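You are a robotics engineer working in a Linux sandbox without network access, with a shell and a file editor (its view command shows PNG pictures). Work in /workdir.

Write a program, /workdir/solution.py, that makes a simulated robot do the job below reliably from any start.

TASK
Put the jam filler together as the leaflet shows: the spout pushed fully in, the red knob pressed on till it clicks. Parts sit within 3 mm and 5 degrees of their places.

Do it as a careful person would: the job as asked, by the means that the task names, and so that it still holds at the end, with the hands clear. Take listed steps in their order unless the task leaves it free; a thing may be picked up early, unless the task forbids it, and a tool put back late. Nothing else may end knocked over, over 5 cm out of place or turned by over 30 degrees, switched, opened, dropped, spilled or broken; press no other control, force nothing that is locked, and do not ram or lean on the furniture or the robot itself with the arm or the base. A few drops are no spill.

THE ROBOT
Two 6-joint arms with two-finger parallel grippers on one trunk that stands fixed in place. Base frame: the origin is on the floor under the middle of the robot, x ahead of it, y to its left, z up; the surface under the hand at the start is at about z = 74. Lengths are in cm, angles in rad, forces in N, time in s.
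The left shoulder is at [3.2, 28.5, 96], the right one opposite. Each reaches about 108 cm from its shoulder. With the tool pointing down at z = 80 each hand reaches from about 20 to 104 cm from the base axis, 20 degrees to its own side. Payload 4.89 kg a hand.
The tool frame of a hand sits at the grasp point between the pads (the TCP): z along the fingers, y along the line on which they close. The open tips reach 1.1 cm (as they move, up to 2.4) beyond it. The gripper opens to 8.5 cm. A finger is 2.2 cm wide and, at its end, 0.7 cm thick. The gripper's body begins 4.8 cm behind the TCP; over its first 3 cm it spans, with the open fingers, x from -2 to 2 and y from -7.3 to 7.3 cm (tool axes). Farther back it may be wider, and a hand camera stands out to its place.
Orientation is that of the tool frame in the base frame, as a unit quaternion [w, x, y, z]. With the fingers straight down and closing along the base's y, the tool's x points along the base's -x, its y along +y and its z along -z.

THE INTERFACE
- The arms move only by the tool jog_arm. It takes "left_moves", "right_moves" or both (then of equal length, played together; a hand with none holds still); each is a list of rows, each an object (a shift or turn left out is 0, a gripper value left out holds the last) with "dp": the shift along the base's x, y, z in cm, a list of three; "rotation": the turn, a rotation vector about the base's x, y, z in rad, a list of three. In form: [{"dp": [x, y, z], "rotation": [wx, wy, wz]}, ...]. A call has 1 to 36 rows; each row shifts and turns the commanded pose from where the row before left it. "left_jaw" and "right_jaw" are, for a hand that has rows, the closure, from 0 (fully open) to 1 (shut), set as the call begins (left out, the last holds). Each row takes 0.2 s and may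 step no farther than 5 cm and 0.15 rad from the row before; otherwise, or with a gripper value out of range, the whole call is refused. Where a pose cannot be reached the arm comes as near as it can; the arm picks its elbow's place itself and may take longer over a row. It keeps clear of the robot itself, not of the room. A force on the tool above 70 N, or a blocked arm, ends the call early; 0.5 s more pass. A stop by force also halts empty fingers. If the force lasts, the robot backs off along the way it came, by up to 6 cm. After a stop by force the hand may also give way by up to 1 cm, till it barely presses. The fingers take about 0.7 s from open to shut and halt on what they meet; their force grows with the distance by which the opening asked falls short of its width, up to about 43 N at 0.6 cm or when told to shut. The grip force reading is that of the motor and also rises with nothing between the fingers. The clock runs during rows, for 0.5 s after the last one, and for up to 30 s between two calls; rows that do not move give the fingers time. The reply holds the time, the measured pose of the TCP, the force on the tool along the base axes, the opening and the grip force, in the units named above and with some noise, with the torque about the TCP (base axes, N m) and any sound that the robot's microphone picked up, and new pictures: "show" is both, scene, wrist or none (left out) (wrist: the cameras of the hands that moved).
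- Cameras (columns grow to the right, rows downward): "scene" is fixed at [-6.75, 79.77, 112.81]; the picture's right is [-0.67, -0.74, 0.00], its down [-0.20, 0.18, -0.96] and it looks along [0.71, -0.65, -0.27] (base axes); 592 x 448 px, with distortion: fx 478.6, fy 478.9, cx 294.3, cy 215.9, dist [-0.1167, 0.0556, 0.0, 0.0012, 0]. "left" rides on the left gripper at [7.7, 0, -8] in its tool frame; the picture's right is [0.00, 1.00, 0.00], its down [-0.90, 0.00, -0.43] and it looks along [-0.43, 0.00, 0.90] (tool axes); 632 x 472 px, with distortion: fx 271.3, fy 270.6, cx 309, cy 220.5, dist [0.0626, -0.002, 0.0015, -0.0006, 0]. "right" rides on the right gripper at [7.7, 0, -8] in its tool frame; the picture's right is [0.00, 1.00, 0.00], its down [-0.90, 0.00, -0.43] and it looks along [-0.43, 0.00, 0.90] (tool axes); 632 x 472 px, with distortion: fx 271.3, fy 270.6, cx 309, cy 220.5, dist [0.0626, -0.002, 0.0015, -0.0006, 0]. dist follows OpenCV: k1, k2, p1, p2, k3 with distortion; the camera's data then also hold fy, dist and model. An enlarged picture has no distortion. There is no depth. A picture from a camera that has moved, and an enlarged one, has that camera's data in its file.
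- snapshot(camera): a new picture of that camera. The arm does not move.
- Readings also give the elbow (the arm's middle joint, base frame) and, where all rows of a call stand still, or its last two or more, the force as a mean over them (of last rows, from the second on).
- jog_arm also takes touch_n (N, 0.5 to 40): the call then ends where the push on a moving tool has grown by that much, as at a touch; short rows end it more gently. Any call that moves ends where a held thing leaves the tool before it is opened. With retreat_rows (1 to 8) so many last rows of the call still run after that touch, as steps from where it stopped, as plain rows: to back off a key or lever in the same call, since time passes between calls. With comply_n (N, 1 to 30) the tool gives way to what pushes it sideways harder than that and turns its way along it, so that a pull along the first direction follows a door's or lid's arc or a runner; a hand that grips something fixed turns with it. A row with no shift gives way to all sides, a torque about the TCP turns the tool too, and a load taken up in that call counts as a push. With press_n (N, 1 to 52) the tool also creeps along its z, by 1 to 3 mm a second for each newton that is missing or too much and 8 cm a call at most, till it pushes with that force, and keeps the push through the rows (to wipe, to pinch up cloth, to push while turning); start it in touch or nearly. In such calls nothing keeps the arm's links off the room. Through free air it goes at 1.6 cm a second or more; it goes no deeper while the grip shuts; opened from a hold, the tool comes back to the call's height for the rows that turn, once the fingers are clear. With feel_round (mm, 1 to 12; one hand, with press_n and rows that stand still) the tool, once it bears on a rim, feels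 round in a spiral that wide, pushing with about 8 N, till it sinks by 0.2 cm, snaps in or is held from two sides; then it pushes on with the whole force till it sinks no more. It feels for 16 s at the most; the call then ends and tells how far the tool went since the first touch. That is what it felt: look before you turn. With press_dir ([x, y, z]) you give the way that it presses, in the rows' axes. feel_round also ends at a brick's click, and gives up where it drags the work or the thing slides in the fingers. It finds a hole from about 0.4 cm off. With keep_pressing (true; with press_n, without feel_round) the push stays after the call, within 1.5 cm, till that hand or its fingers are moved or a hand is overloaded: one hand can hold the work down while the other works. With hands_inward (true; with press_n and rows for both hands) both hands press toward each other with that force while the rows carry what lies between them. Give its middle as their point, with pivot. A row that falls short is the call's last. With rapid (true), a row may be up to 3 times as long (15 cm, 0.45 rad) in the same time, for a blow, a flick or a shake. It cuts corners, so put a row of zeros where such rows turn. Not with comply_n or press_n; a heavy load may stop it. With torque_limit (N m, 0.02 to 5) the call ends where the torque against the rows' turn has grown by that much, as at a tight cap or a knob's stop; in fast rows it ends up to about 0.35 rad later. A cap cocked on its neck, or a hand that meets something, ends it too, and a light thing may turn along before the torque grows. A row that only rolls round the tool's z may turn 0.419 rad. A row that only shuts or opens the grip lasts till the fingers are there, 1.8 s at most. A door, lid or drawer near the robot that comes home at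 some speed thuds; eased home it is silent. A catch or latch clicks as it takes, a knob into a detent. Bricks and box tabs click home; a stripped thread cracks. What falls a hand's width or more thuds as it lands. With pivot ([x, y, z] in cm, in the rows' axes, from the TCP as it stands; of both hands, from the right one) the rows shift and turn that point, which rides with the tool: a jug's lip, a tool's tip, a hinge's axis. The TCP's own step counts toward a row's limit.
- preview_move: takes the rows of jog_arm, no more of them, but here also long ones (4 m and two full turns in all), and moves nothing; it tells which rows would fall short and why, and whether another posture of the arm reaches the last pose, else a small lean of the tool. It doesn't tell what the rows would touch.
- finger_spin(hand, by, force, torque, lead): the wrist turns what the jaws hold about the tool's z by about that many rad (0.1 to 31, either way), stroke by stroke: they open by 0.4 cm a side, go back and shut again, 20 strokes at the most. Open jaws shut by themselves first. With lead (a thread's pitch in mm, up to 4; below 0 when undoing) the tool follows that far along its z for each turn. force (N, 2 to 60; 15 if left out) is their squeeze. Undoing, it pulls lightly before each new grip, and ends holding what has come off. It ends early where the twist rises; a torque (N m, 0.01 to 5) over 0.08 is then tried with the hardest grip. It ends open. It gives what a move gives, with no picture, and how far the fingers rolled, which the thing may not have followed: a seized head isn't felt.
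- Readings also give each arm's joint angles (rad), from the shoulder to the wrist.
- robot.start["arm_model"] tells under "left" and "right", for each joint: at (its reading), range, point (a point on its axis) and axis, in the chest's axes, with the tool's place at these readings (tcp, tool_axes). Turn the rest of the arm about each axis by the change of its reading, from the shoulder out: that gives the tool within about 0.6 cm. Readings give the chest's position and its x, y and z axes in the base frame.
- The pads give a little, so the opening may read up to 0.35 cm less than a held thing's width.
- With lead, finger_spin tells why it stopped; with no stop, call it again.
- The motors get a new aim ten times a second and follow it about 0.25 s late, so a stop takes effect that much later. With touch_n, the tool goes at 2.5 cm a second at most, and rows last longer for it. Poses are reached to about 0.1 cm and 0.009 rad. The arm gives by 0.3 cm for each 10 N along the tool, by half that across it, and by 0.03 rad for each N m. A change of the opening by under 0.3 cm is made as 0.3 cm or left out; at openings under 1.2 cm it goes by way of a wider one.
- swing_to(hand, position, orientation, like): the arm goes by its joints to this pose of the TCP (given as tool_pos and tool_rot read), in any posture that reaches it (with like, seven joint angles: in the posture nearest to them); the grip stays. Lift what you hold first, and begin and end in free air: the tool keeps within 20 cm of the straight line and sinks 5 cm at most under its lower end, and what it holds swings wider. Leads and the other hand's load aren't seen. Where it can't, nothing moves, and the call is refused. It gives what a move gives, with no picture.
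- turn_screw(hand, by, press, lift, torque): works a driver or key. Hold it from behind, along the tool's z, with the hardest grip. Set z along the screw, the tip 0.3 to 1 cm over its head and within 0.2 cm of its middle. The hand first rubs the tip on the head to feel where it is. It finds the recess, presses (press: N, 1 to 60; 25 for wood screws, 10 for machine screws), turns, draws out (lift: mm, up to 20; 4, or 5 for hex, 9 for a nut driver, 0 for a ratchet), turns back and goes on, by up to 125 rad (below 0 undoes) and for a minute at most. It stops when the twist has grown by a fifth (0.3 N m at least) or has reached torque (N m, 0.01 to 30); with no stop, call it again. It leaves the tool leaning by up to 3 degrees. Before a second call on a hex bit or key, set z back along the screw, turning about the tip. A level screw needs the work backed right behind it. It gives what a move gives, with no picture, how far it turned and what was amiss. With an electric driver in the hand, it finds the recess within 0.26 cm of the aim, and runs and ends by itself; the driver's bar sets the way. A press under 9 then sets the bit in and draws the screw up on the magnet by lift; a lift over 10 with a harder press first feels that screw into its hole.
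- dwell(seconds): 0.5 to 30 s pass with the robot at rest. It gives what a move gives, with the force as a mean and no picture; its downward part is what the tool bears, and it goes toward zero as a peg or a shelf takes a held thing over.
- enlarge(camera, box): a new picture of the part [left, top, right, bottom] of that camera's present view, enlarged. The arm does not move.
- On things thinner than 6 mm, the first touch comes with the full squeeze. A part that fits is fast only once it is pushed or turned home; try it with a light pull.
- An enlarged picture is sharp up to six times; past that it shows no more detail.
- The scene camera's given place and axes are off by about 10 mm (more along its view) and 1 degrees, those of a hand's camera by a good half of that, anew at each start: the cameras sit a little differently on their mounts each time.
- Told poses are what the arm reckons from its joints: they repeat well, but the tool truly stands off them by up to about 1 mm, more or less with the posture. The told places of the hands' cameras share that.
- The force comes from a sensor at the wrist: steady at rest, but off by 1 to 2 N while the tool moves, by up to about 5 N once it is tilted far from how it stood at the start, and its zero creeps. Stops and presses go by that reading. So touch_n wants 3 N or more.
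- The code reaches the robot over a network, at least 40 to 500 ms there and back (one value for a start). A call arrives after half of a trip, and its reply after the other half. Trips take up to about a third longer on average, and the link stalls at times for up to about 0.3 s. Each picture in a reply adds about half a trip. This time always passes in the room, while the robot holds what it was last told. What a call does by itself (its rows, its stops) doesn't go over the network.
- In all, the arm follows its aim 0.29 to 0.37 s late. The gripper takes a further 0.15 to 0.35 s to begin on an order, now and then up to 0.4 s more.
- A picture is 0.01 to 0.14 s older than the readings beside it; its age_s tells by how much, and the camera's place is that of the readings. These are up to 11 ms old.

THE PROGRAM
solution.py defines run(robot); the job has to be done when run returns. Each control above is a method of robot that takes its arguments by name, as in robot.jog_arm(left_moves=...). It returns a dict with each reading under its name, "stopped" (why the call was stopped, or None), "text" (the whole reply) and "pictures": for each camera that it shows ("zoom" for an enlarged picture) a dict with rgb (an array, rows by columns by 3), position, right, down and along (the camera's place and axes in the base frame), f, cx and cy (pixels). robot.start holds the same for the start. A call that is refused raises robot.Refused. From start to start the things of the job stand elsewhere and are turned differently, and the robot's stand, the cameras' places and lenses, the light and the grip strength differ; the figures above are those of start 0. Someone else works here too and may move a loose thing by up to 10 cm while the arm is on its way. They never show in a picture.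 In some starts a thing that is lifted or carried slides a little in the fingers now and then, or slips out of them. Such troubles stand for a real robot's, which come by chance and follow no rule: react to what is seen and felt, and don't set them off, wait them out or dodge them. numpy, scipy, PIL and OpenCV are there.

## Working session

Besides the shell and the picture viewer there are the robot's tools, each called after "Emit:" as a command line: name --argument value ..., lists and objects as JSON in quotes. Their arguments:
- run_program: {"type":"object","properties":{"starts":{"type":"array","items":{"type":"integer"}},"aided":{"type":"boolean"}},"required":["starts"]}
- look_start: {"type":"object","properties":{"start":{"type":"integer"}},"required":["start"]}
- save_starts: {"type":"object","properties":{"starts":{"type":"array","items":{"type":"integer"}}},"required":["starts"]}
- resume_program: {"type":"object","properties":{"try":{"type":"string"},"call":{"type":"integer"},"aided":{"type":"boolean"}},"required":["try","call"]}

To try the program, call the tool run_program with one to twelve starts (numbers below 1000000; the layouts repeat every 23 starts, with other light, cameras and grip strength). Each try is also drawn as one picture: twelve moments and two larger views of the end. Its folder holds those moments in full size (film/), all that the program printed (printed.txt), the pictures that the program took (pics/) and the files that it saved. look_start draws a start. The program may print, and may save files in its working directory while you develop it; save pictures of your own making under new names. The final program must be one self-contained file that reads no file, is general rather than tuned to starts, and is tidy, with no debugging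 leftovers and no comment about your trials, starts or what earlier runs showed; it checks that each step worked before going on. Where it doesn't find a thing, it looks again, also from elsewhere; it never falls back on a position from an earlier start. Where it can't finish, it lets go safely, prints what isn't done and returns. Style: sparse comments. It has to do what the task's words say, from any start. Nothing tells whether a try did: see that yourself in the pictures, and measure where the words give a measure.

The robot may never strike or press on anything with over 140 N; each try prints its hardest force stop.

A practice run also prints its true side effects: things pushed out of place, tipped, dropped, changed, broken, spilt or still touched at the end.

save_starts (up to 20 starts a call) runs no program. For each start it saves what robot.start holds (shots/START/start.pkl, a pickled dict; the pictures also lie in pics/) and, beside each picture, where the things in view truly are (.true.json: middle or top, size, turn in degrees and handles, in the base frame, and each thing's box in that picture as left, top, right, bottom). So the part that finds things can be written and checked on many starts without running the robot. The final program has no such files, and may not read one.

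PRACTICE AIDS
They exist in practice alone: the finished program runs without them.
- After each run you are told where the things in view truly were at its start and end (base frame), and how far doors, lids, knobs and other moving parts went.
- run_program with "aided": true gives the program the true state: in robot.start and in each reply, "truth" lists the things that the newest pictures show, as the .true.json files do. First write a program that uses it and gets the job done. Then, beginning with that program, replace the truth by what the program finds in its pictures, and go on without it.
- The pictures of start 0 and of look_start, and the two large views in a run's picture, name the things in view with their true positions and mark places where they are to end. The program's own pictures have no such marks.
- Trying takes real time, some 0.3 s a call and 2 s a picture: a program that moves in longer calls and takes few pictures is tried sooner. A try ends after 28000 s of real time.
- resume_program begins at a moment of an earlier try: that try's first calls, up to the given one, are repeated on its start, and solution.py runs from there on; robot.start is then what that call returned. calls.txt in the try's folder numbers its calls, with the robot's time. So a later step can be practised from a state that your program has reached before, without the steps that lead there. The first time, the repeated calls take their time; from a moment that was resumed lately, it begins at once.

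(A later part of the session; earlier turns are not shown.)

```bash
cd /workdir; cat > /tmp/tab.py <<'E'
import json,pickle,sys
import numpy as np
def things(i):
    th={}
    for c in ['scene','left','right']:
        for t in json.load(open(f'/workdir/shots/{i}/pics/000_{c}.true.json'))['things']: th[t['name']]=t
    return th
if __name__=='__main__':
  for i in range(40):
    th=things(i)
    b=np.array(th['plunger']['centre'])-[4.5,12,0] if 'plunger' in th else None
    s=f'{i:2d} pump{b[:2]} '
    for n in ['return spring','jam hopper','hopper cover','palm knob','filling spout','valve ball','leaflet']:
        if n in th:
            t=th[n]; c=np.array(t['centre']); 
            s+=f"| {n.split()[-1][:4]} {c[0]-b[0]:5.1f} {c[1]-b[1]:5.1f} {c[2]:4.1f}"+(f" T{t['tilt']}" if t['tilt'] and n!='filling spout' else '')+(f" y{t['yaw']:.0f}" if n in('filling spout','leaflet') else '')
        else: s+='| -'
    print(s)
E
python3 /tmp/tab.py
cat > solution.py <<'E'
import numpy as np
from PIL import Image
def run(robot):
    r=robot.enlarge(camera='scene',box=[0,140,260,370])
    for i,b in enumerate([[0,165,130,265],[110,150,240,250],[10,225,140,325],[120,200,250,300],[60,270,160,345]]):
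        r=robot.enlarge(camera='scene',box=b)
        print(r['pictures']['zoom']['rgb'].shape)
    r=robot.enlarge(camera='scene',box=[260,180,420,280])
    print({k:v for k,v in r['pictures']['zoom'].items() if k!='rgb'})
    print(r['text'])
E
```

```text
 0 pump[74.5 -6. ] | spri  -8.1  18.2 76.8| hopp   9.1 -21.0 79.2| cove  -8.4 -20.6 76.6| knob -14.4  19.6 76.7| spou -12.0   1.1 77.2 y169| ball -10.5  13.0 77.0| leaf  -2.8  51.4 87.3 y-83
 1 pump[84.5 -6. ] | spri  -4.8  16.2 76.8| hopp   6.2 -19.8 79.2| cove -10.0 -24.8 76.6| knob   3.0  20.5 76.7| spou -12.0   1.1 77.2 y169| ball -10.5  13.0 77.0| leaf   0.9  50.7 87.3 y-82
 2 pump[84.5 -6. ] | spri  -8.1  17.1 76.8| hopp  14.3 -21.5 77.7 T62| cove -11.9 -26.2 76.3 T12| knob   1.3  24.8 76.7| spou -12.0   1.1 77.2 y175| ball -10.5  13.0 77.0| leaf  -5.8  51.1 87.3 y-85
 3 pump[ 74.5 -16. ] | spri  12.6  19.2 75.0 T90| hopp   8.5 -18.2 79.2| cove  -8.2 -23.1 76.6| knob -17.3  18.9 75.5| spou -12.0   1.1 77.2 y173| ball -10.5  13.0 77.0| leaf   1.0  51.0 87.3 y-83
 4 pump[84.5 -6. ] | spri  -3.9  12.2 76.8| hopp   6.8 -16.6 79.2| cove  -9.8 -18.5 76.6| knob   8.1  20.0 76.7| spou -12.0   1.1 77.2 y169| ball -10.5  13.0 77.0| leaf  -4.0  52.1 87.3 y-89
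 5 pump[ 79.5 -11. ] | spri -12.0  17.4 76.8| hopp   5.8 -21.8 79.2| cove -12.4 -18.4 76.6| knob  -6.2  16.5 76.7| spou -12.0   1.1 77.2 y169| ball -10.5  13.0 77.0| leaf  -1.5  52.6 87.3 y-92
 6 pump[84.5 -6. ] | spri -16.6  25.0 75.6| hopp   6.3 -25.0 79.2| cove -11.6 -16.6 76.6| knob  -5.1  19.9 76.7| spou -12.0   1.1 77.2 y170| ball -10.5  13.0 77.0| leaf   0.3  51.3 87.3 y-98
 7 pump[84.5 -6. ] | spri   6.8  20.3 76.8| hopp   9.1 -20.6 79.2| cove -14.2 -14.9 76.6| knob -15.9  27.7 75.5| spou -12.0   1.1 77.2 y172| ball -10.5  13.0 77.0| leaf  -1.7  50.4 87.3 y-90
 8 pump[79.5 -6. ] | spri   0.9  22.9 76.8| hopp   3.8 -32.6 77.8 T61| cove -12.4 -16.4 76.6| knob  -3.1  11.3 76.7| spou -12.0   1.1 77.2 y177| ball -10.5  13.0 77.0| leaf   3.7  51.7 87.3 y-90
 9 pump[74.5 -6. ] | spri -11.8  17.1 76.8| hopp   8.2 -20.3 79.2| cove -11.8 -16.7 76.6| knob   6.7  22.6 76.7| spou -12.0   1.1 77.2 y169| ball -10.5  13.0 77.0| leaf  -1.6  52.4 87.3 y-91
10 pump[74.5 -6. ] | spri -11.1  -8.8 76.8| hopp   2.7 -14.4 79.2| cove -11.2 -26.9 76.4 T14| knob  11.2  13.0 75.5| spou -12.0   1.1 77.2 y174| ball -10.5  13.0 77.0| leaf  -6.4  51.4 87.3 y-91
11 pump[ 74.5 -16. ] | spri   0.2  14.7 76.8| hopp   6.3 -23.3 79.2| cove  -9.8 -26.9 76.4 T14| knob   5.2  18.0 76.7| spou -11.9   1.1 77.2 y180| ball -10.5  13.0 77.0| leaf  -2.8  50.5 87.3 y-88
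12 pump[ 79.5 -16. ] | spri   5.3  25.8 76.8| hopp  15.9 -17.8 77.7 T61| cove -13.1 -24.4 76.4 T10| knob   0.4  30.5 75.7 T137| spou -12.0   1.1 77.2 y177| ball -10.5  13.0 77.0| leaf  -0.7  52.8 87.3 y-86
13 pump[ 79.5 -16. ] | spri  -0.3  15.5 76.8| hopp   7.8 -17.1 79.2| cove -12.5 -26.6 76.2 T11| knob   7.0  25.8 76.7| spou -12.0   1.1 77.2 y175| ball -10.5  13.0 77.0| leaf  -4.0  52.6 87.3 y-90
14 pump[ 79.5 -11. ] | spri  11.0  19.1 75.6| hopp   9.4 -17.7 79.2| cove -10.4 -20.3 76.6| knob   3.3  21.9 76.7| spou -12.0   1.1 77.2 y171| ball -10.5  13.0 77.0| leaf   0.1  50.4 87.3 y-96
15 pump[ 79.5 -16. ] | spri   3.7  29.4 75.2 T83| hopp   4.1 -33.6 77.7 T60| cove -14.2 -21.4 76.6| knob -17.5  -7.0 75.5| spou -12.0   1.1 77.2 y172| ball -10.5  13.0 77.0| leaf   2.5  51.5 87.3 y-90
16 pump[ 74.5 -11. ] | spri  -4.1  20.8 76.8| hopp   5.9 -16.8 79.2| cove -12.6 -28.0 76.2 T10| knob  14.6  14.1 75.7 T138| spou -12.0   1.1 77.2 y174| ball -10.5  13.0 77.0| leaf   1.9  50.4 87.3 y-91
17 pump[74.5 -6. ] | spri  -4.7  10.3 76.8| hopp  15.1 -19.6 77.7 T61| cove -11.3 -22.7 76.6| knob  -6.3  30.0 75.7 T137| spou -12.0   1.1 77.2 y177| ball -10.5  13.0 77.0| leaf   0.4  52.6 87.3 y-92
18 pump[79.5 -6. ] | spri   6.0  23.5 76.8| hopp   8.9 -20.5 79.2| cove -11.3 -25.0 76.6| knob  -2.6  25.1 76.7| spou -12.0   1.1 77.2 y169| ball -10.5  13.0 77.0| leaf   0.6  50.9 87.3 y-93
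19 pump[79.5 -6. ] | spri -14.3  -6.6 76.8| hopp   6.5 -23.3 79.2| cove -11.5 -22.8 76.6| knob  -5.9  20.0 76.7| spou -12.0   1.1 77.2 y169| ball -10.5  13.0 77.0| leaf  -5.4  51.6 87.3 y-84
20 pump[84.5 -6. ] | spri -14.2  18.4 76.8| hopp  13.7 -17.1 78.4 T38| cove  -8.8 -25.8 76.6| knob   2.6  23.8 76.7| spou -12.0   1.1 77.2 y172| ball -10.5  13.0 77.0| leaf   1.2  50.5 87.3 y-91
21 pump[74.5 -6. ] | spri   6.0  24.9 76.8| hopp   9.1 -22.8 79.2| cove -12.3 -21.9 76.6| knob  -5.7  21.0 76.7| spou -12.0   1.1 77.2 y169| ball -10.5  13.0 77.0| leaf  -2.9  51.5 87.3 y-89
22 pump[84.5 -6. ] | spri  -5.3  18.8 76.8| hopp  13.9 -18.0 78.4 T38| cove -12.6 -22.3 76.6| knob  -1.8  23.4 76.7| spou -12.0   1.1 77.2 y171| ball -10.5  13.0 77.0| leaf   1.5  50.5 87.3 y-94
23 pump[74.5 -6. ] | spri  -8.1  18.2 76.8| hopp   9.1 -21.0 79.2| cove  -8.4 -20.6 76.6| knob -14.4  19.6 76.7| spou -12.0   1.1 77.2 y169| ball -10.5  13.0 77.0| leaf  -2.8  51.4 87.3 y-83
24 pump[84.5 -6. ] | spri  -4.8  16.2 76.8| hopp   6.2 -19.8 79.2| cove -10.0 -24.8 76.6| knob   3.0  20.5 76.7| spou -12.0   1.1 77.2 y169| ball -10.5  13.0 77.0| -
25 pump[84.5 -6. ] | spri  -8.1  17.1 76.8| hopp  14.3 -21.5 77.7 T62| cove -11.9 -26.3 76.3 T12| knob   1.3  24.8 76.7| spou -12.0   1.1 77.2 y175| ball -10.5  13.0 77.0| leaf  -5.8  51.1 87.3 y-85
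26 pump[ 74.5 -16. ] | spri  12.6  19.2 75.0 T90| hopp   8.5 -18.2 79.2| cove  -8.2 -23.1 76.6| knob -17.3  18.9 75.5| spou -12.0   1.1 77.2 y173| ball -10.5  13.0 77.0| leaf   1.0  51.0 87.3 y-83
27 pump[84.5 -6. ] | spri  -3.9  12.2 76.8| hopp   6.8 -16.6 79.2| cove  -9.8 -18.5 76.6| knob   8.1  20.0 76.7| spou -12.0   1.1 77.2 y169| ball -10.5  13.0 77.0| leaf  -4.0  52.2 87.3 y-89
28 pump[ 79.5 -11. ] | spri -12.0  17.4 76.8| hopp   5.8 -21.8 79.2| cove -12.4 -18.4 76.6| knob  -6.2  16.5 76.7| spou -12.0   1.1 77.2 y169| ball -10.5  13.0 77.0| leaf  -1.5  52.6 87.3 y-92
29 pump[84.5 -6. ] | spri -16.6  25.0 75.6| hopp   6.3 -25.0 79.2| cove -11.6 -16.6 76.6| knob  -5.1  19.9 76.7| spou -12.0   1.1 77.2 y170| ball -10.5  13.0 77.0| leaf   0.3  51.3 87.3 y-98
30 pump[84.5 -6. ] | spri   6.8  20.3 76.8| hopp   9.1 -20.6 79.2| cove -14.2 -14.9 76.6| knob -15.9  27.7 75.5| spou -12.0   1.1 77.2 y172| ball -10.5  13.0 77.0| leaf  -1.7  50.4 87.3 y-90
31 pump[79.5 -6. ] | spri   0.9  22.9 76.8| hopp   3.8 -32.6 77.8 T61| cove -12.4 -16.4 76.6| knob  -3.1  11.3 76.7| spou -12.0   1.1 77.2 y177| ball -10.5  13.0 77.0| leaf   3.7  51.7 87.3 y-90
32 pump[74.5 -6. ] | spri -11.8  17.1 76.8| hopp   8.2 -20.3 79.2| cove -11.8 -16.7 76.6| knob   6.7  22.6 76.7| spou -12.0   1.1 77.2 y169| ball -10.5  13.0 77.0| leaf  -1.6  52.4 87.3 y-91
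33 pump[74.5 -6. ] | spri -11.1  -8.8 76.8| hopp   2.7 -14.4 79.2| cove -11.2 -26.9 76.4 T14| knob  11.2  13.0 75.5| spou -12.0   1.1 77.2 y174| ball -10.5  13.0 77.0| leaf  -6.4  51.4 87.3 y-91
34 pump[ 74.5 -16. ] | spri   0.2  14.7 76.8| hopp   6.3 -23.3 79.2| cove  -9.8 -26.8 76.4 T14| knob   5.2  18.0 76.7| spou -11.9   1.1 77.2 y180| ball -10.5  13.0 77.0| leaf  -2.8  50.6 87.3 y-88
35 pump[ 79.5 -16. ] | spri   5.3  25.8 76.8| hopp  15.9 -17.8 77.7 T61| cove -13.1 -24.4 76.4 T10| knob   0.4  30.5 75.7 T137| spou -12.0   1.1 77.2 y177| ball -10.5  13.0 77.0| leaf  -0.7  52.8 87.3 y-86
36 pump[ 79.5 -16. ] | spri  -0.3  15.5 76.8| hopp   7.8 -17.1 79.2| cove -12.5 -26.6 76.2 T11| knob   7.0  25.8 76.7| spou -12.0   1.1 77.2 y175| ball -10.5  13.0 77.0| leaf  -4.0  52.6 87.3 y-90
37 pump[ 79.5 -11. ] | spri  11.0  19.1 75.6| hopp   9.4 -17.7 79.2| cove -10.4 -20.3 76.6| knob   3.3  21.9 76.7| spou -12.0   1.1 77.2 y171| ball -10.5  13.0 77.0| leaf   0.1  50.4 87.3 y-96
38 pump[ 79.5 -16. ] | spri   3.7  29.4 75.2 T83| hopp   4.1 -33.6 77.7 T60| cove -14.2 -21.4 76.6| knob -17.5  -7.0 75.5| spou -12.0   1.1 77.2 y172| ball -10.5  13.0 77.0| leaf   2.5  51.5 87.3 y-90
39 pump[ 74.5 -11. ] | spri  -4.1  20.8 76.8| hopp   5.9 -16.7 79.2| cove -12.6 -28.0 76.2 T10| knob  14.6  14.2 75.7 T138| spou -12.0   1.1 77.2 y174| ball -10.5  13.0 77.0| leaf   1.9  50.4 87.3 y-91
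```

Emit:
run_program --starts '[0]' --aided true

```text
start 0: the program ran to its end; ended at 1 s after 7 calls; force stops 0; side effects: none; picture: runs/003_start0/film.png
truly, at the start (base frame, cm): valve ball middle [64.0, 7.0, 77.0], turned -90.0 degrees; return spring middle [66.4, 12.2, 76.8], turned 50.0 degrees; plunger middle [79.0, 6.0, 81.5], turned -90.0 degrees; jam hopper middle [83.6, -27.0, 79.2], turned 119.0 degrees; hopper cover middle [66.1, -26.6, 76.6], turned 47.0 degrees; filling spout middle [62.5, -4.9, 77.2], turned 169.0 degrees; palm knob middle [60.1, 13.6, 76.7], turned 168.0 degrees; filler pump middle [74.5, -6.0, 79.5], turned -90.0 degrees; filler board middle [71.5, -6.0, 75.7], turned -90.0 degrees; leaflet middle [71.7, 45.4, 87.3], turned -83.0 degrees
truly, at the end (base frame, cm): valve ball middle [64.0, 7.0, 77.0], turned -90.0 degrees; return spring middle [66.4, 12.2, 76.8], turned 50.0 degrees; plunger middle [79.0, 6.0, 81.5], turned -90.0 degrees; jam hopper middle [83.6, -27.0, 79.2], turned 119.0 degrees; hopper cover middle [66.1, -26.6, 76.6], turned 47.0 degrees; filling spout middle [62.5, -4.9, 77.2], turned 169.0 degrees; palm knob middle [60.1, 13.6, 76.7], turned 168.0 degrees; filler pump middle [74.5, -6.0, 79.5], turned -90.0 degrees; filler board middle [71.5, -6.0, 75.7], turned -90.0 degrees; leaflet middle [71.7, 45.4, 87.3], turned -83.0 degrees
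(450, 592, 3)
(450, 592, 3)
(450, 592, 3)
(450, 592, 3)
(450, 592, 3)
{'position': array([ -6.75,  79.77, 112.81]), 'right': array([-0.6727, -0.7399,  0.    ]), 'down': array([-0.1984,  0.1803, -0.9634]), 'along': array([ 0.7128, -0.6481, -0.2681]), 'f': 1757.2, 'cx': 126.4, 'cy': 172.7, 'age_s': 0.105}
3.67 times; it has an f, cx and cy of its own
```

```bash
cd /workdir; ls -R runs/003_start0; cat runs/003_start0/calls.txt; python3 -c "
from PIL import Image
import glob
f=sorted(glob.glob('runs/003_start0/pics/*zoom*.png'))
M=Image.new('RGB',(592*3,450*2))
for i,p in enumerate(f[1:7]): M.paste(Image.open(p),((i%3)*592,(i//3)*450))
M.save('/tmp/a.png')"
```

```text
runs/003_start0:
calls.txt
film
film.png
pics
printed.txt
solution.py

runs/003_start0/film:
00_0s.png
01_0s.png
02_0s.png
03_0s.png
04_0s.png
05_0s.png
06_1s.png
07_1s.png
08_1s.png
09_1s.png
10_1s.png
11_1s.png

runs/003_start0/pics:
000_left.json
000_left.png
000_right.json
000_right.png
000_scene.json
000_scene.png
001_zoom.json
001_zoom.png
002_zoom.json
002_zoom.png
003_zoom.json
003_zoom.png
004_zoom.json
004_zoom.png
005_zoom.json
005_zoom.png
006_zoom.json
006_zoom.png
007_zoom.json
007_zoom.png
1 0.1 s enlarge
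2 0.3 s enlarge
3 0.5 s enlarge
4 0.7 s enlarge
5 0.8 s enlarge
6 1.0 s enlarge
7 1.2 s enlarge
```

View /tmp/a.png

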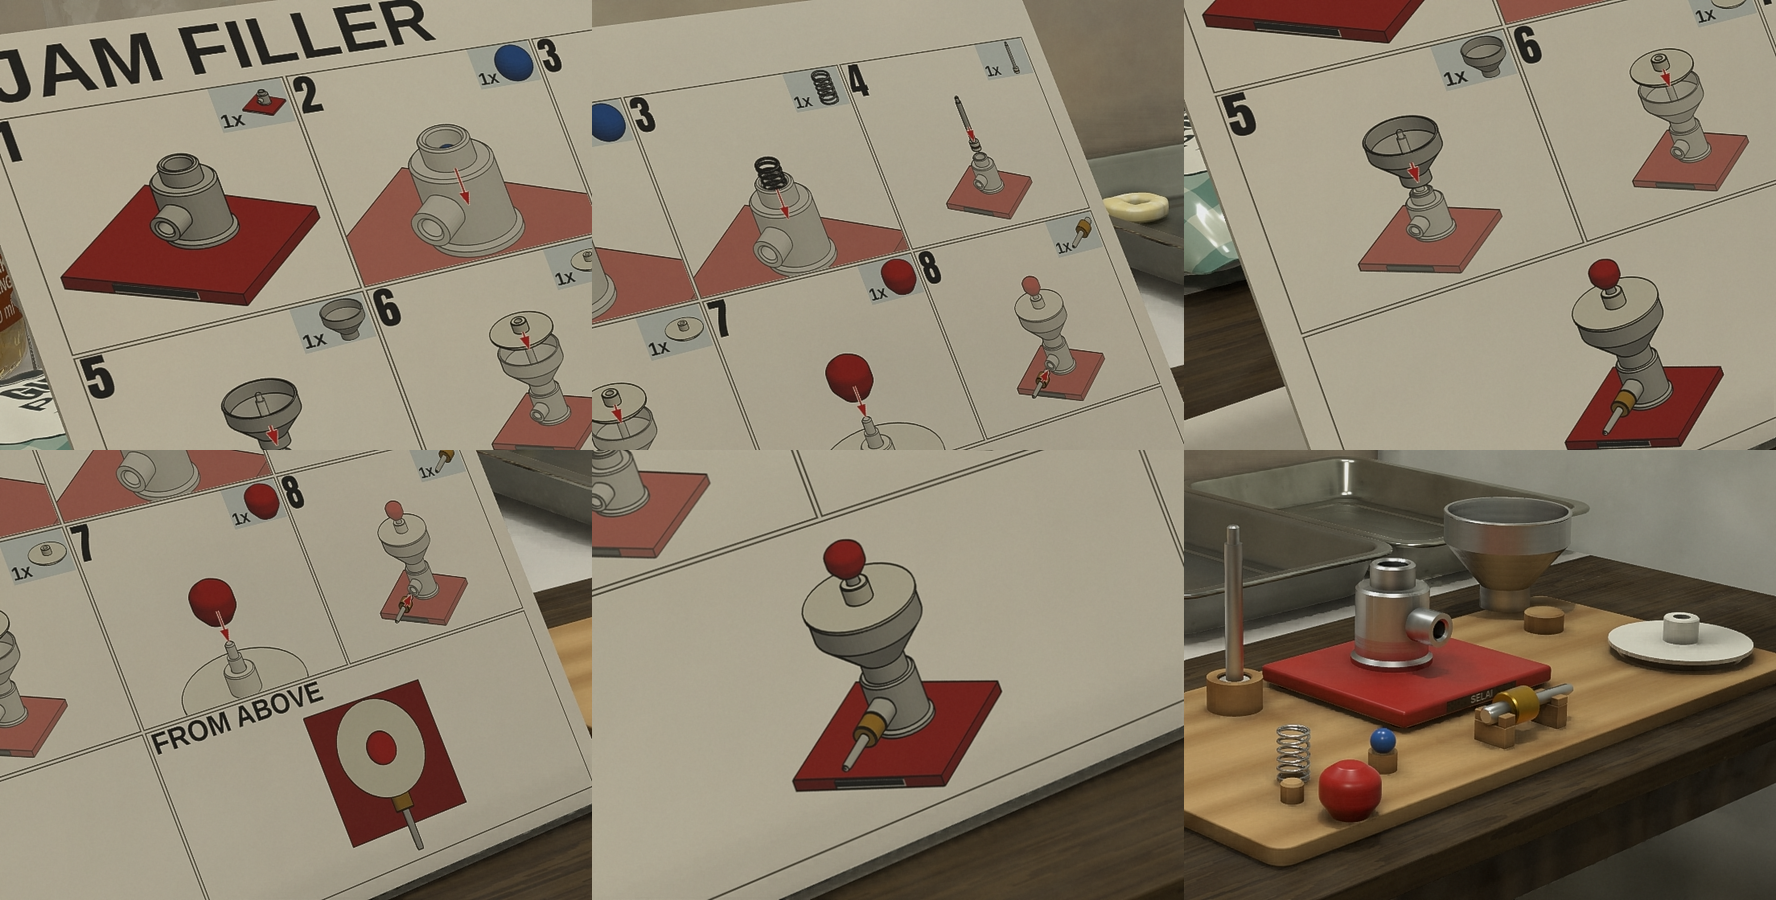

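View /workdir/runs/003_start0/film.png

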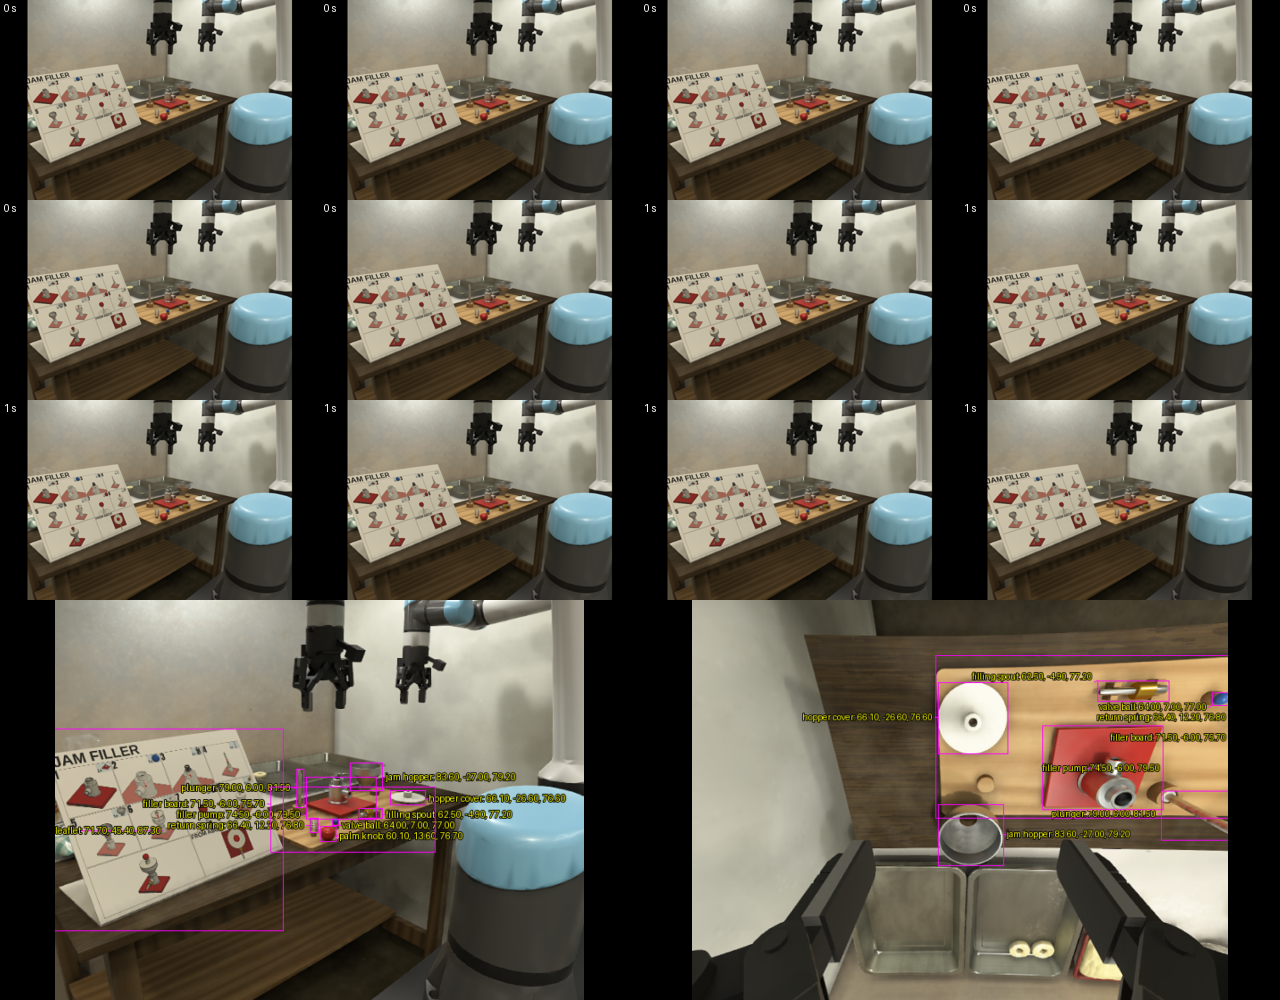

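```bash
mkdir -p /workdir/dev && cd /workdir/dev && python3 -c "
import cv2,scipy,numpy;print(cv2.__version__,scipy.__version__,numpy.__version__,hasattr(cv2,'SIFT_create'))
import importlib
for m in ['matplotlib','numba','skimage','sklearn','torch','mujoco']:
    try: importlib.import_module(m);print(m,'yes')
    except Exception as e: print(m,'no')
"; which gcc g++
cat > x0.py <<'E'
import numpy as np, pickle, time
from scipy.spatial.transform import Rotation as Rot
DOWN=np.diag([-1.,1,-1])
def rv(v): return Rot.from_rotvec(np.array(v,float)).as_matrix()
def Rz(d): return rv([0,0,np.radians(d)])
def Ry(d): return rv([0,np.radians(d),0])
def Rx(d): return rv([np.radians(d),0,0])
def q2R(q): return Rot.from_quat([q[1],q[2],q[3],q[0]]).as_matrix()
class X:
    def __init__(s,robot):
        s.robot=robot; s.r=robot.start; s.log=[]
    def pose(s,h): return np.array(s.r[h+'_tool_pos']),q2R(s.r[h+'_tool_rot'])
    def rows(s,h,p,R=None,step=4.,rs=.13):
        p0,R0=s.pose(h)
        if R is None: R=R0
        d=np.array(p)-p0; w=Rot.from_matrix(R@R0.T).as_rotvec()
        n=int(max(1,np.ceil(np.linalg.norm(d)/step),np.ceil(np.linalg.norm(w)/rs)))
        return [dict(dp=list(d/n),rotation=list(w/n)) for _ in range(n)]
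    def go(s,h,p,R=None,jaw=None,step=4.,still=1,**k):
        a={h+'_moves':s.rows(h,p,R,step)+[{}]*still}
        if jaw is not None: a[h+'_jaw']=jaw
        s.r=s.robot.jog_arm(**a,**k)
        q,Q=s.pose(h)
        print(h,'go',np.round(p,2),'->',q,'rot err',None if R is None else np.round(Rot.from_matrix(R@Q.T).as_rotvec(),4),s.r['stopped'],s.r[h+'_ft_force'],s.r[h+'_opening'],s.r[h+'_gripper_force'],s.r['time_s'])
        return s.r
    def snap(s,h,tag=''):
        r=s.robot.snapshot(camera=h); p=dict(r['pictures'][h]); p.update(hand=h,tag=tag,tool=s.pose(h)); s.log.append(p); return p
    def zoom(s,h,P,rad,tag=''):
        p,R=s.pose(h)
        c=p+R@[7.7,0,-8]; C=R@np.array([[0,1,0],[-.9035,0,-.4286],[-.4286,0,.9035]]).T
        q=C.T@(np.array(P)-c); pic=s.robot.start['pictures'][h]
        u=pic['cx']+pic['f']*q[0]/q[2]; v=pic['cy']+pic['f']*q[1]/q[2]; w=pic['f']*rad/q[2]
        r=s.robot.enlarge(camera=h,box=[int(u-w*4/3),int(v-w),int(u+w*4/3),int(v+w)])
        p=dict(r['pictures']['zoom']); p.update(hand=h,tag=tag,tool=s.pose(h)); s.log.append(p); return p
    def view(s,h,P,dist,R,**k):
        al=R@[-.4286,0,.9035]
        return s.go(h,np.array(P)-al*dist-R@[7.7,0,-8],R,**k)
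    def save(s): pickle.dump(s.log,open('log.pkl','wb'))
E
cat x0.py > ../solution.py; cat >> ../solution.py <<'E'
def run(robot):
    x=X(robot)
    P=[75,-6,80]
    x.go('left',[50,25,110],DOWN)
    for yaw,pitch,d in [(0,25,26),(0,0,26),(0,-35,26),(70,-30,26),(-60,-20,26)]:
        R=Rz(yaw)@Ry(pitch)@DOWN
        x.view('right',P,d,R)
        print(x.r['text'])
        x.snap('right')
        x.zoom('right',P,5.5,'pump')
        if pitch==0: 
            x.zoom('right',[62.5,-4.9,77.2],4,'spout')
    x.go('right',[60,-25,100],DOWN)
    for n,P,rad in [('hop',[83.6,-27,79.2],6.5),('cov',[66.1,-26.6,76.6],6)]:
        for yaw,pitch,d in [(0,20,26),(0,-45,30)]:
            x.view('right',P,d,Rz(yaw)@Ry(pitch)@DOWN)
            x.zoom('right',P,rad,n)
    x.go('right',[55,-35,105],DOWN)
    for yaw,pitch,d in [(0,10,22),(-30,-40,28)]:
        x.view('left',[64,9,77],d,Rz(yaw)@Ry(pitch)@DOWN)
        x.zoom('left',[66.4,12.2,76.8],2.5,'spring')
        x.zoom('left',[60.1,13.6,76.8],2.5,'knob')
        x.zoom('left',[64,7,77],2.5,'ball')
        x.zoom('left',[62.5,-4.9,77.2],4,'spout')
        x.zoom('left',[79,6,81.5],8,'plunger')
    x.save()
E
cat > mont.py <<'E'
import sys,glob
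from PIL import Image,ImageDraw
def mont(files,out,cols=3,w=632,label=True):
    ims=[f if not isinstance(f,str) else Image.open(f).convert('RGB') for f in files]
    ims=[m.resize((w,int(m.size[1]*w/m.size[0]))) for m in ims]
    h=max(m.size[1] for m in ims)
    M=Image.new('RGB',(cols*w,h*((len(ims)+cols-1)//cols)))
    for i,m in enumerate(ims):
        if label: ImageDraw.Draw(m).text((3,3),files[i].split('/')[-1] if isinstance(files[i],str) else str(i),fill=(0,255,0))
        M.paste(m,((i%cols)*w,(i//cols)*h))
    M.save(out)
if __name__=='__main__':
    mont(sys.argv[4:],sys.argv[1],int(sys.argv[2]),int(sys.argv[3]))
E
```

```text
4.12.0 1.16.1 2.3.5 True
matplotlib no
numba no
skimage no
sklearn no
torch no
mujoco yeswhich: no gcc in (/usr/local/sbin:/usr/local/bin:/usr/sbin:/usr/bin:/sbin:/bin)
which: no g++ in (/usr/local/sbin:/usr/local/bin:/usr/sbin:/usr/bin:/sbin:/bin)
```

Emit:
run_program --starts '[0]' --aided true

```text
start 0: the program crashed; ended at 37 s after 33 calls; force stops 0; side effects: none; picture: runs/004_start0/film.png
truly, at the start (base frame, cm): valve ball middle [64.0, 7.0, 77.0], turned -90.0 degrees; return spring middle [66.4, 12.2, 76.8], turned 50.0 degrees; plunger middle [79.0, 6.0, 81.5], turned -90.0 degrees; jam hopper middle [83.6, -27.0, 79.2], turned 119.0 degrees; hopper cover middle [66.1, -26.6, 76.6], turned 47.0 degrees; filling spout middle [62.5, -4.9, 77.2], turned 169.0 degrees; palm knob middle [60.1, 13.6, 76.7], turned 168.0 degrees; filler pump middle [74.5, -6.0, 79.5], turned -90.0 degrees; filler board middle [71.5, -6.0, 75.7], turned -90.0 degrees; leaflet middle [71.7, 45.4, 87.3], turned -83.0 degrees
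truly, at the end (base frame, cm): valve ball middle [64.0, 7.0, 77.0], turned -90.0 degrees; return spring middle [66.4, 12.2, 76.8], turned 50.0 degrees; plunger middle [79.0, 6.0, 81.5], turned -90.0 degrees; jam hopper middle [83.6, -27.0, 79.2], turned 119.0 degrees; hopper cover middle [66.1, -26.6, 76.6], turned 47.0 degrees; filling spout middle [62.5, -4.9, 77.2], turned 169.0 degrees; palm knob middle [60.1, 13.6, 76.7], turned 168.0 degrees; filler pump middle [74.5, -6.0, 79.5], turned -90.0 degrees; filler board middle [71.5, -6.0, 75.7], turned -90.0 degrees; leaflet middle [71.7, 45.4, 87.3], turned -83.0 degrees
right go [70.73  1.39 93.38] -> [70.76  1.38 93.36] rot err [-0.0024  0.0027 -0.0015] None [-0.6, -0.2, -0.2] 8.52 0.1 17.0
time_s: 17.0
left_tool_pos: [49.98, 24.95, 110.03]
left_tool_rot: [0.001, 0.002, 1.0, 0.0]
left_ft_force: [-0.3, 0.2, -0.2]
left_wrist_torque: [-0.03, -0.05, 0.0]
left_opening: 8.52
left_gripper_force: 0.1
left_joint angles: [0.082, -0.089, 0.0, 1.765, 1.677, 1.571, 0.079]
left_elbow: [2.2, 41.59, 138.29]
right_tool_pos: [70.76, 1.38, 93.36]
right_tool_rot: [0.151, 0.492, 0.853, -0.085]
right_ft_force: [-0.6, -0.2, -0.2]
right_wrist_torque: [0.01, -0.08, 0.01]
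right_opening: 8.52
right_gripper_force: 0.1
right_joint angles: [0.524, 0.778, 0.0, 1.054, 1.836, 1.92, 1.571]
right_elbow: [31.49, -26.4, 126.19]
right joints allow a turn about the tool's z of: [1.396, -4.538]
chest position: [-0.0, 0.0, 95.99]
chest axes: [[1.0, 0.0, 0.0], [0.0, 1.0, 0.0], [0.0, 0.0, 1.0]]
right go [ 60 -25 100] -> [ 59.95 -24.93 100.01] rot err [-0.002  0.     0.   ] None [0.3, 0.1, 0.1] 8.52 0.1 20.1
right go [ 85.66 -27.    94.93] -> [ 84.9  -27.03  95.01] rot err [ 0.0056  0.0135 -0.003 ] None [-0.4, -0.1, 0.2] 8.52 0.1 22.6
right go [ 66.44 -27.    89.06] -> [ 66.42 -26.99  89.1 ] rot err [-0.0052  0.0005  0.0022] None [-0.7, 0.9, 0.4] 8.52 0.0 25.7
right go [ 68.16 -26.6   92.33] -> [ 68.11 -26.66  92.36] rot err [-0.0023  0.0013 -0.0016] None [0.2, -0.5, 0.1] 8.52 0.0 28.6
right go [ 48.94 -26.6   86.46] -> [ 48.92 -26.59  86.46] rot err [ 0.0018 -0.0014  0.0008] None [-0.8, 0.8, 0.3] 8.52 0.0 31.6
right go [ 55 -35 105] -> [ 54.99 -35.01 105.03] rot err [ 0.002 -0.002  0.004] None [0.2, 0.1, -0.1] 8.52 0.1 34.1
left go [64.36  9.   89.  ] -> [64.39  8.98 88.91] rot err [-0.0043 -0.0057 -0.0036] None [-0.9, 0.7, -0.7] 8.52 0.0 36.7
Traceback (most recent call last):
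  File "solution.py", line 63, in run
    x.zoom('left',[79,6,81.5],8,'plunger')
    ~~~~~~^^^^^^^^^^^^^^^^^^^^^^^^^^^^^^^^
  File "solution.py", line 33, in zoom
    r=s.robot.enlarge(camera=h,box=[int(u-w*4/3),int(v-w),int(u+w*4/3),int(v+w)])
Refused: 520 is not a number from 0 to 472
```

```bash
cd /workdir; ls runs/004_start0/pics | grep png | tr '\n' ' '; grep ' go ' runs/004_start0/printed.txt | head -6; python3 dev/mont.py /tmp/a.png 3 632 $(ls runs/004_start0/pics/*zoom.png | head -6);  python3 dev/mont.py /tmp/b.png 3 632 $(ls runs/004_start0/pics/*zoom.png | tail -n +7)
```

```text
000_left.png 000_right.png 000_scene.png 003_right.png 004_zoom.png 007_right.png 008_zoom.png 009_zoom.png 011_right.png 012_zoom.png 015_right.png 016_zoom.png 018_right.png 020_zoom.png 024_zoom.png 026_zoom.png 029_zoom.png 031_zoom.png 035_zoom.png 036_zoom.png 037_zoom.png 038_zoom.png left go [ 50  25 110] -> [ 49.99  24.93 110.03] rot err [0.    0.002 0.004] None [0.4, 0.1, -0.9] 8.52 0.0 1.6
right go [78.43 -6.   95.49] -> [77.43 -8.05 96.38] rot err [0.     0.0419 0.    ] None [1.1, -0.7, 0.4] 8.52 0.1 4.1
right go [71.56 -6.   95.49] -> [71.51 -6.03 95.53] rot err [-0.002  0.    -0.002] None [0.1, -0.1, 0.4] 8.52 0.0 6.3
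right go [63.29 -6.   90.71] -> [63.34 -5.97 90.75] rot err [0.0032 0.0004 0.0031] None [-0.9, 0.7, 0.4] 8.52 0.1 8.8
right go [ 71.33 -16.08  91.69] -> [ 71.33 -16.06  91.6 ] rot err [ 0.0005 -0.0025  0.0004] None [-0.1, 1.1, 0.6] 8.52 0.0 12.1
right go [70.73  1.39 93.38] -> [70.76  1.38 93.36] rot err [-0.0024  0.0027 -0.0015] None [-0.6, -0.2, -0.2] 8.52 0.1 17.0
```

View /tmp/a.png

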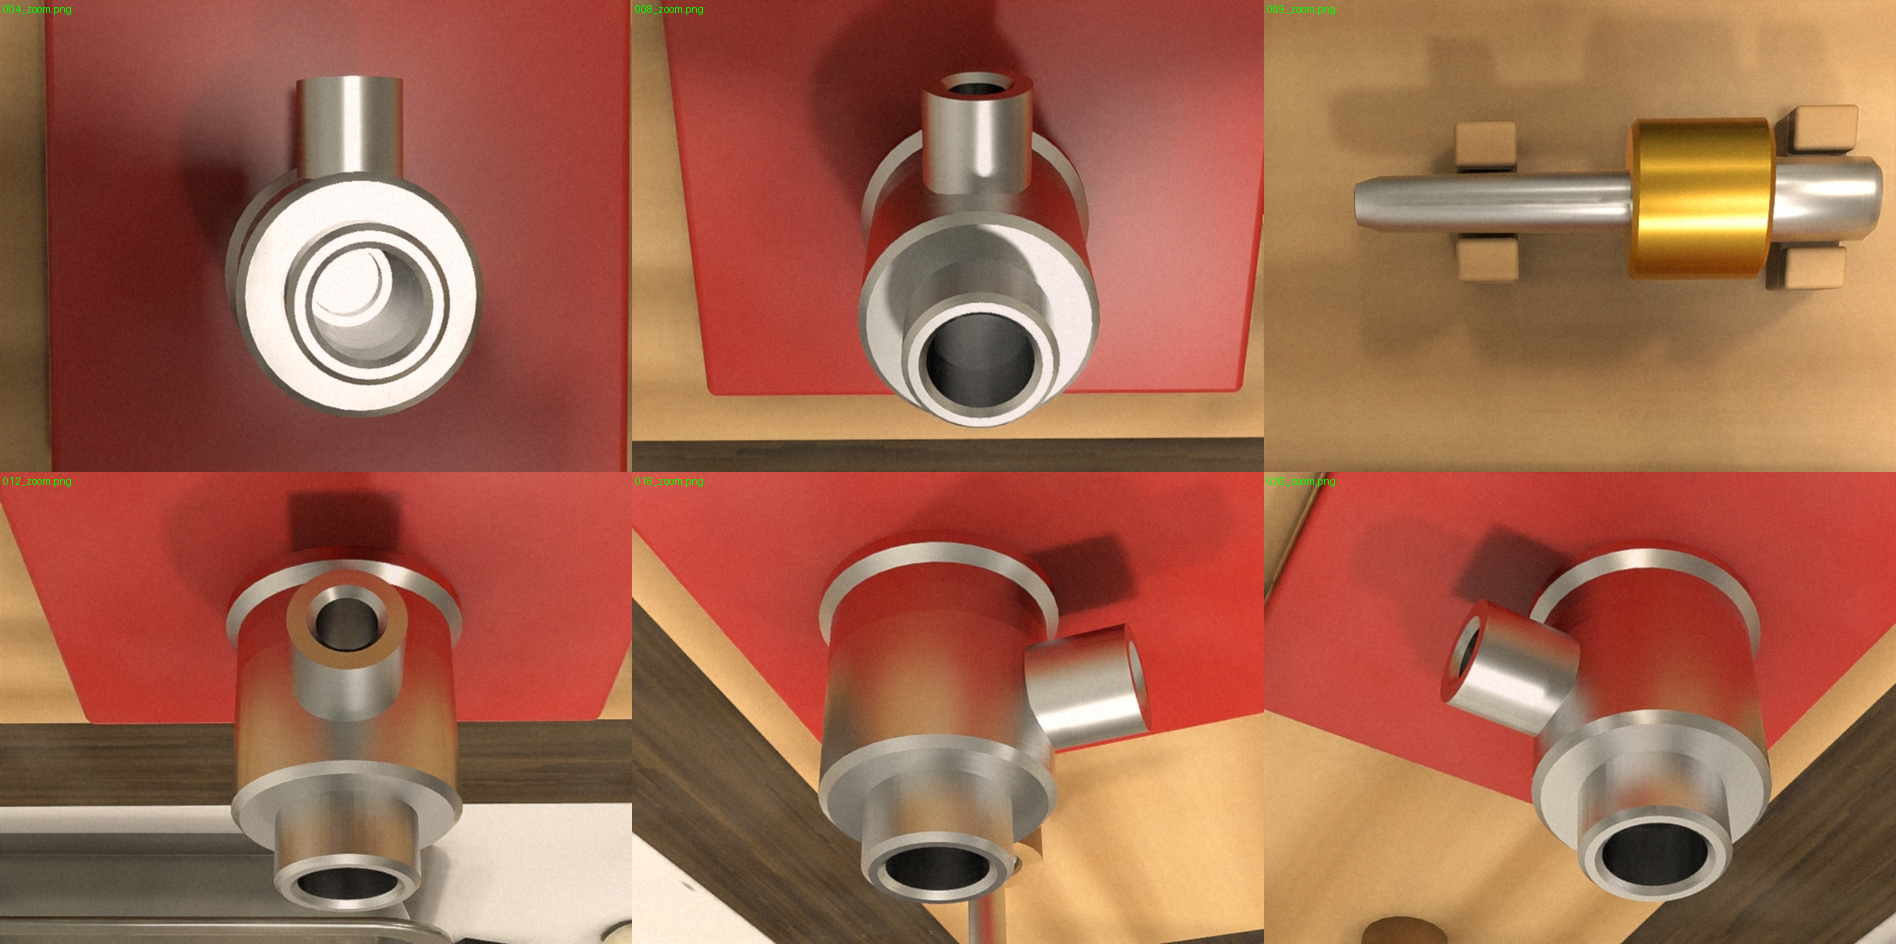

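View /tmp/b.png

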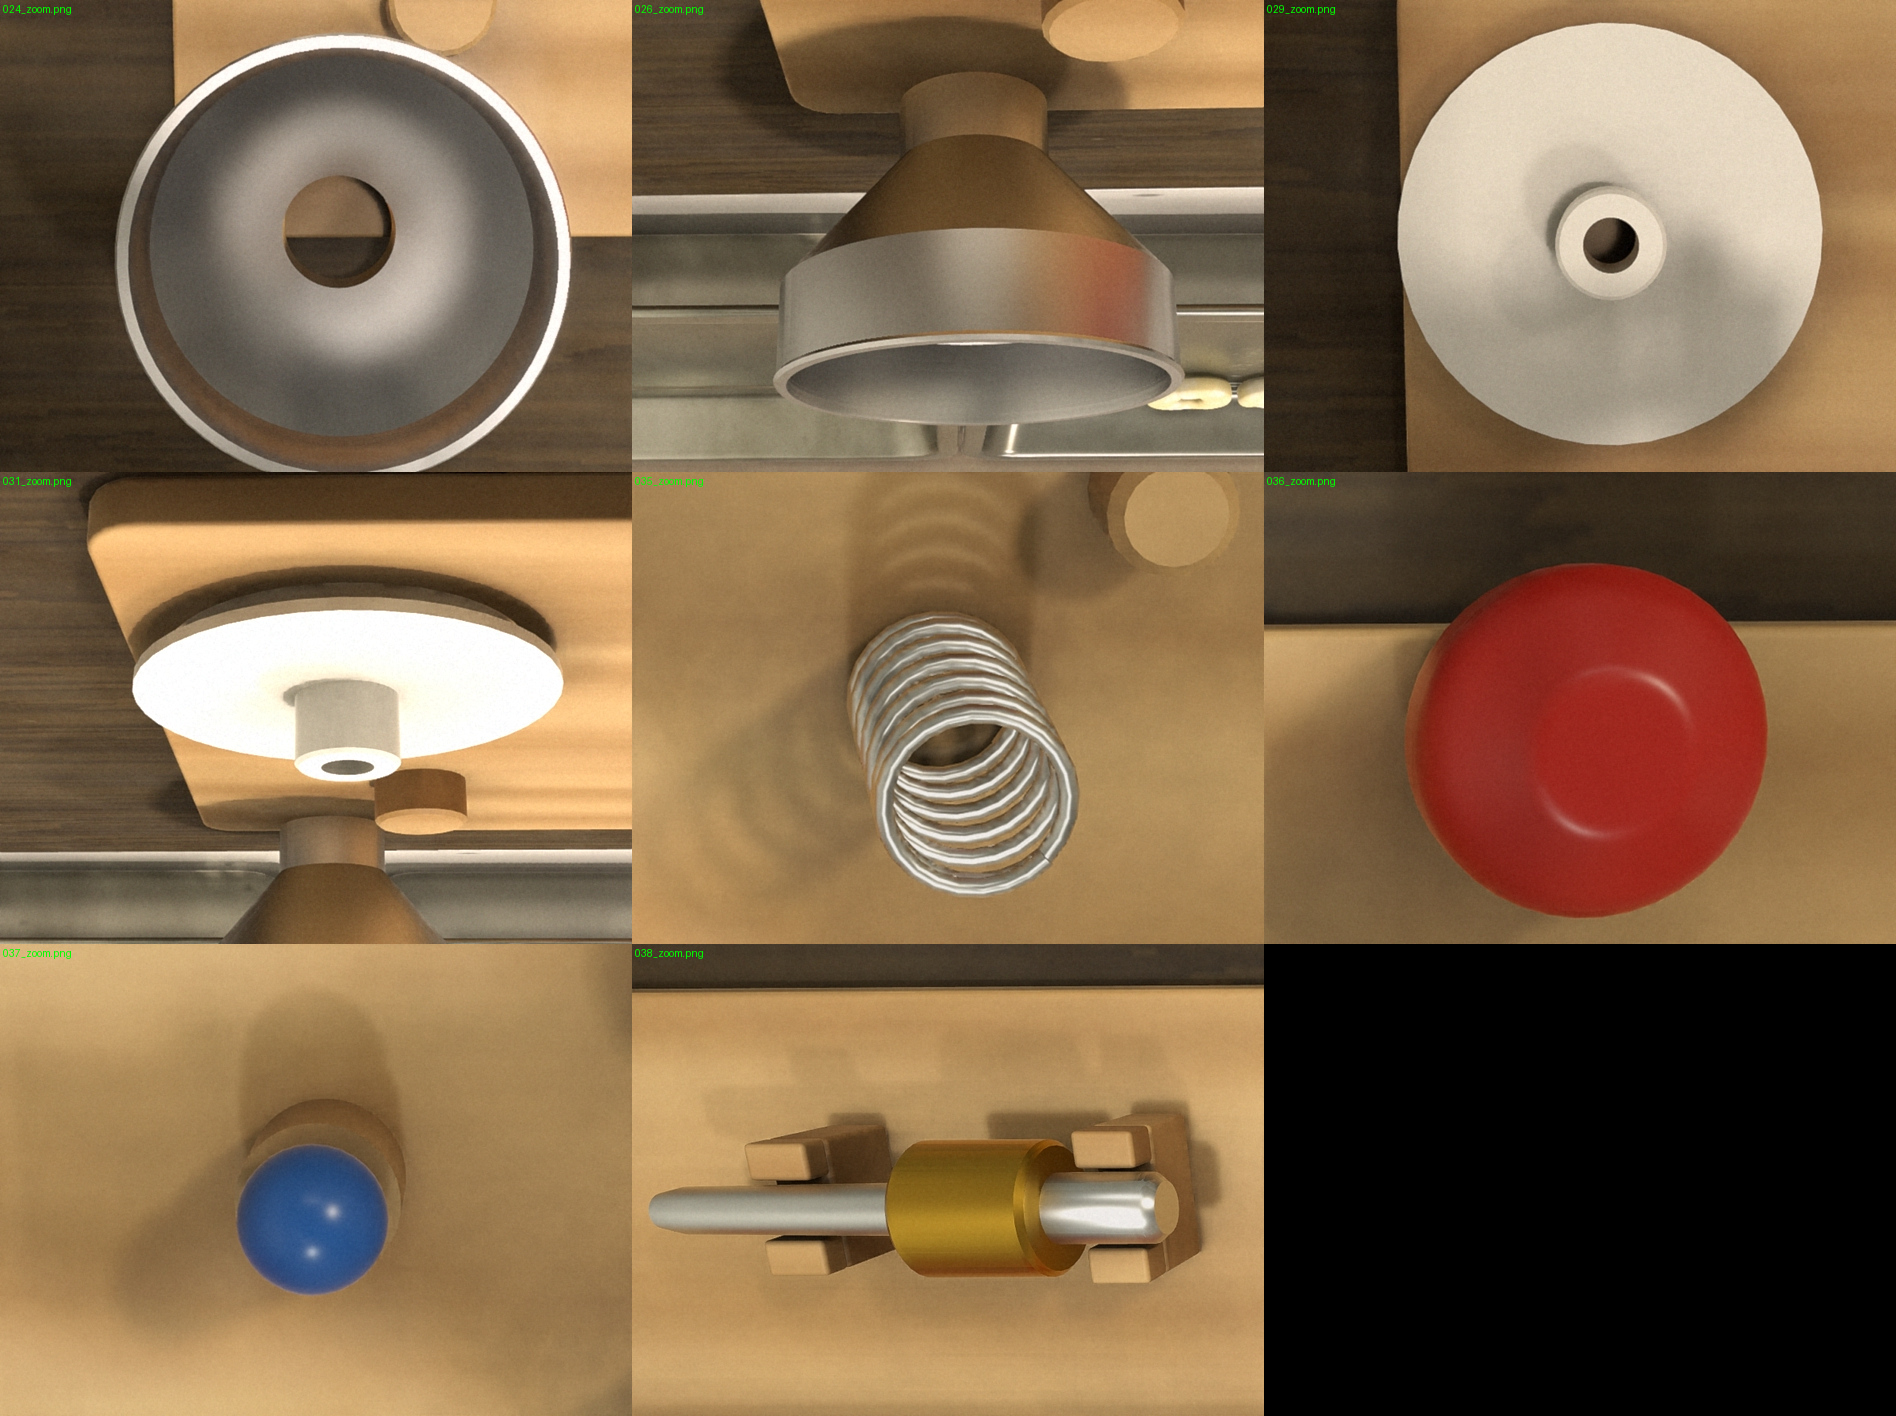

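```bash
cd /workdir; python3 dev/mont.py /tmp/a.png 3 632 $(for i in 2 8 12 15 17 20 22 10 16; do echo shots/$i/pics/000_right.png; done);  python3 dev/mont.py /tmp/b.png 3 632 $(for i in 3 6 7 10 12 14 15 16 17; do echo shots/$i/pics/000_left.png; done)
```

```text
(no output)
```

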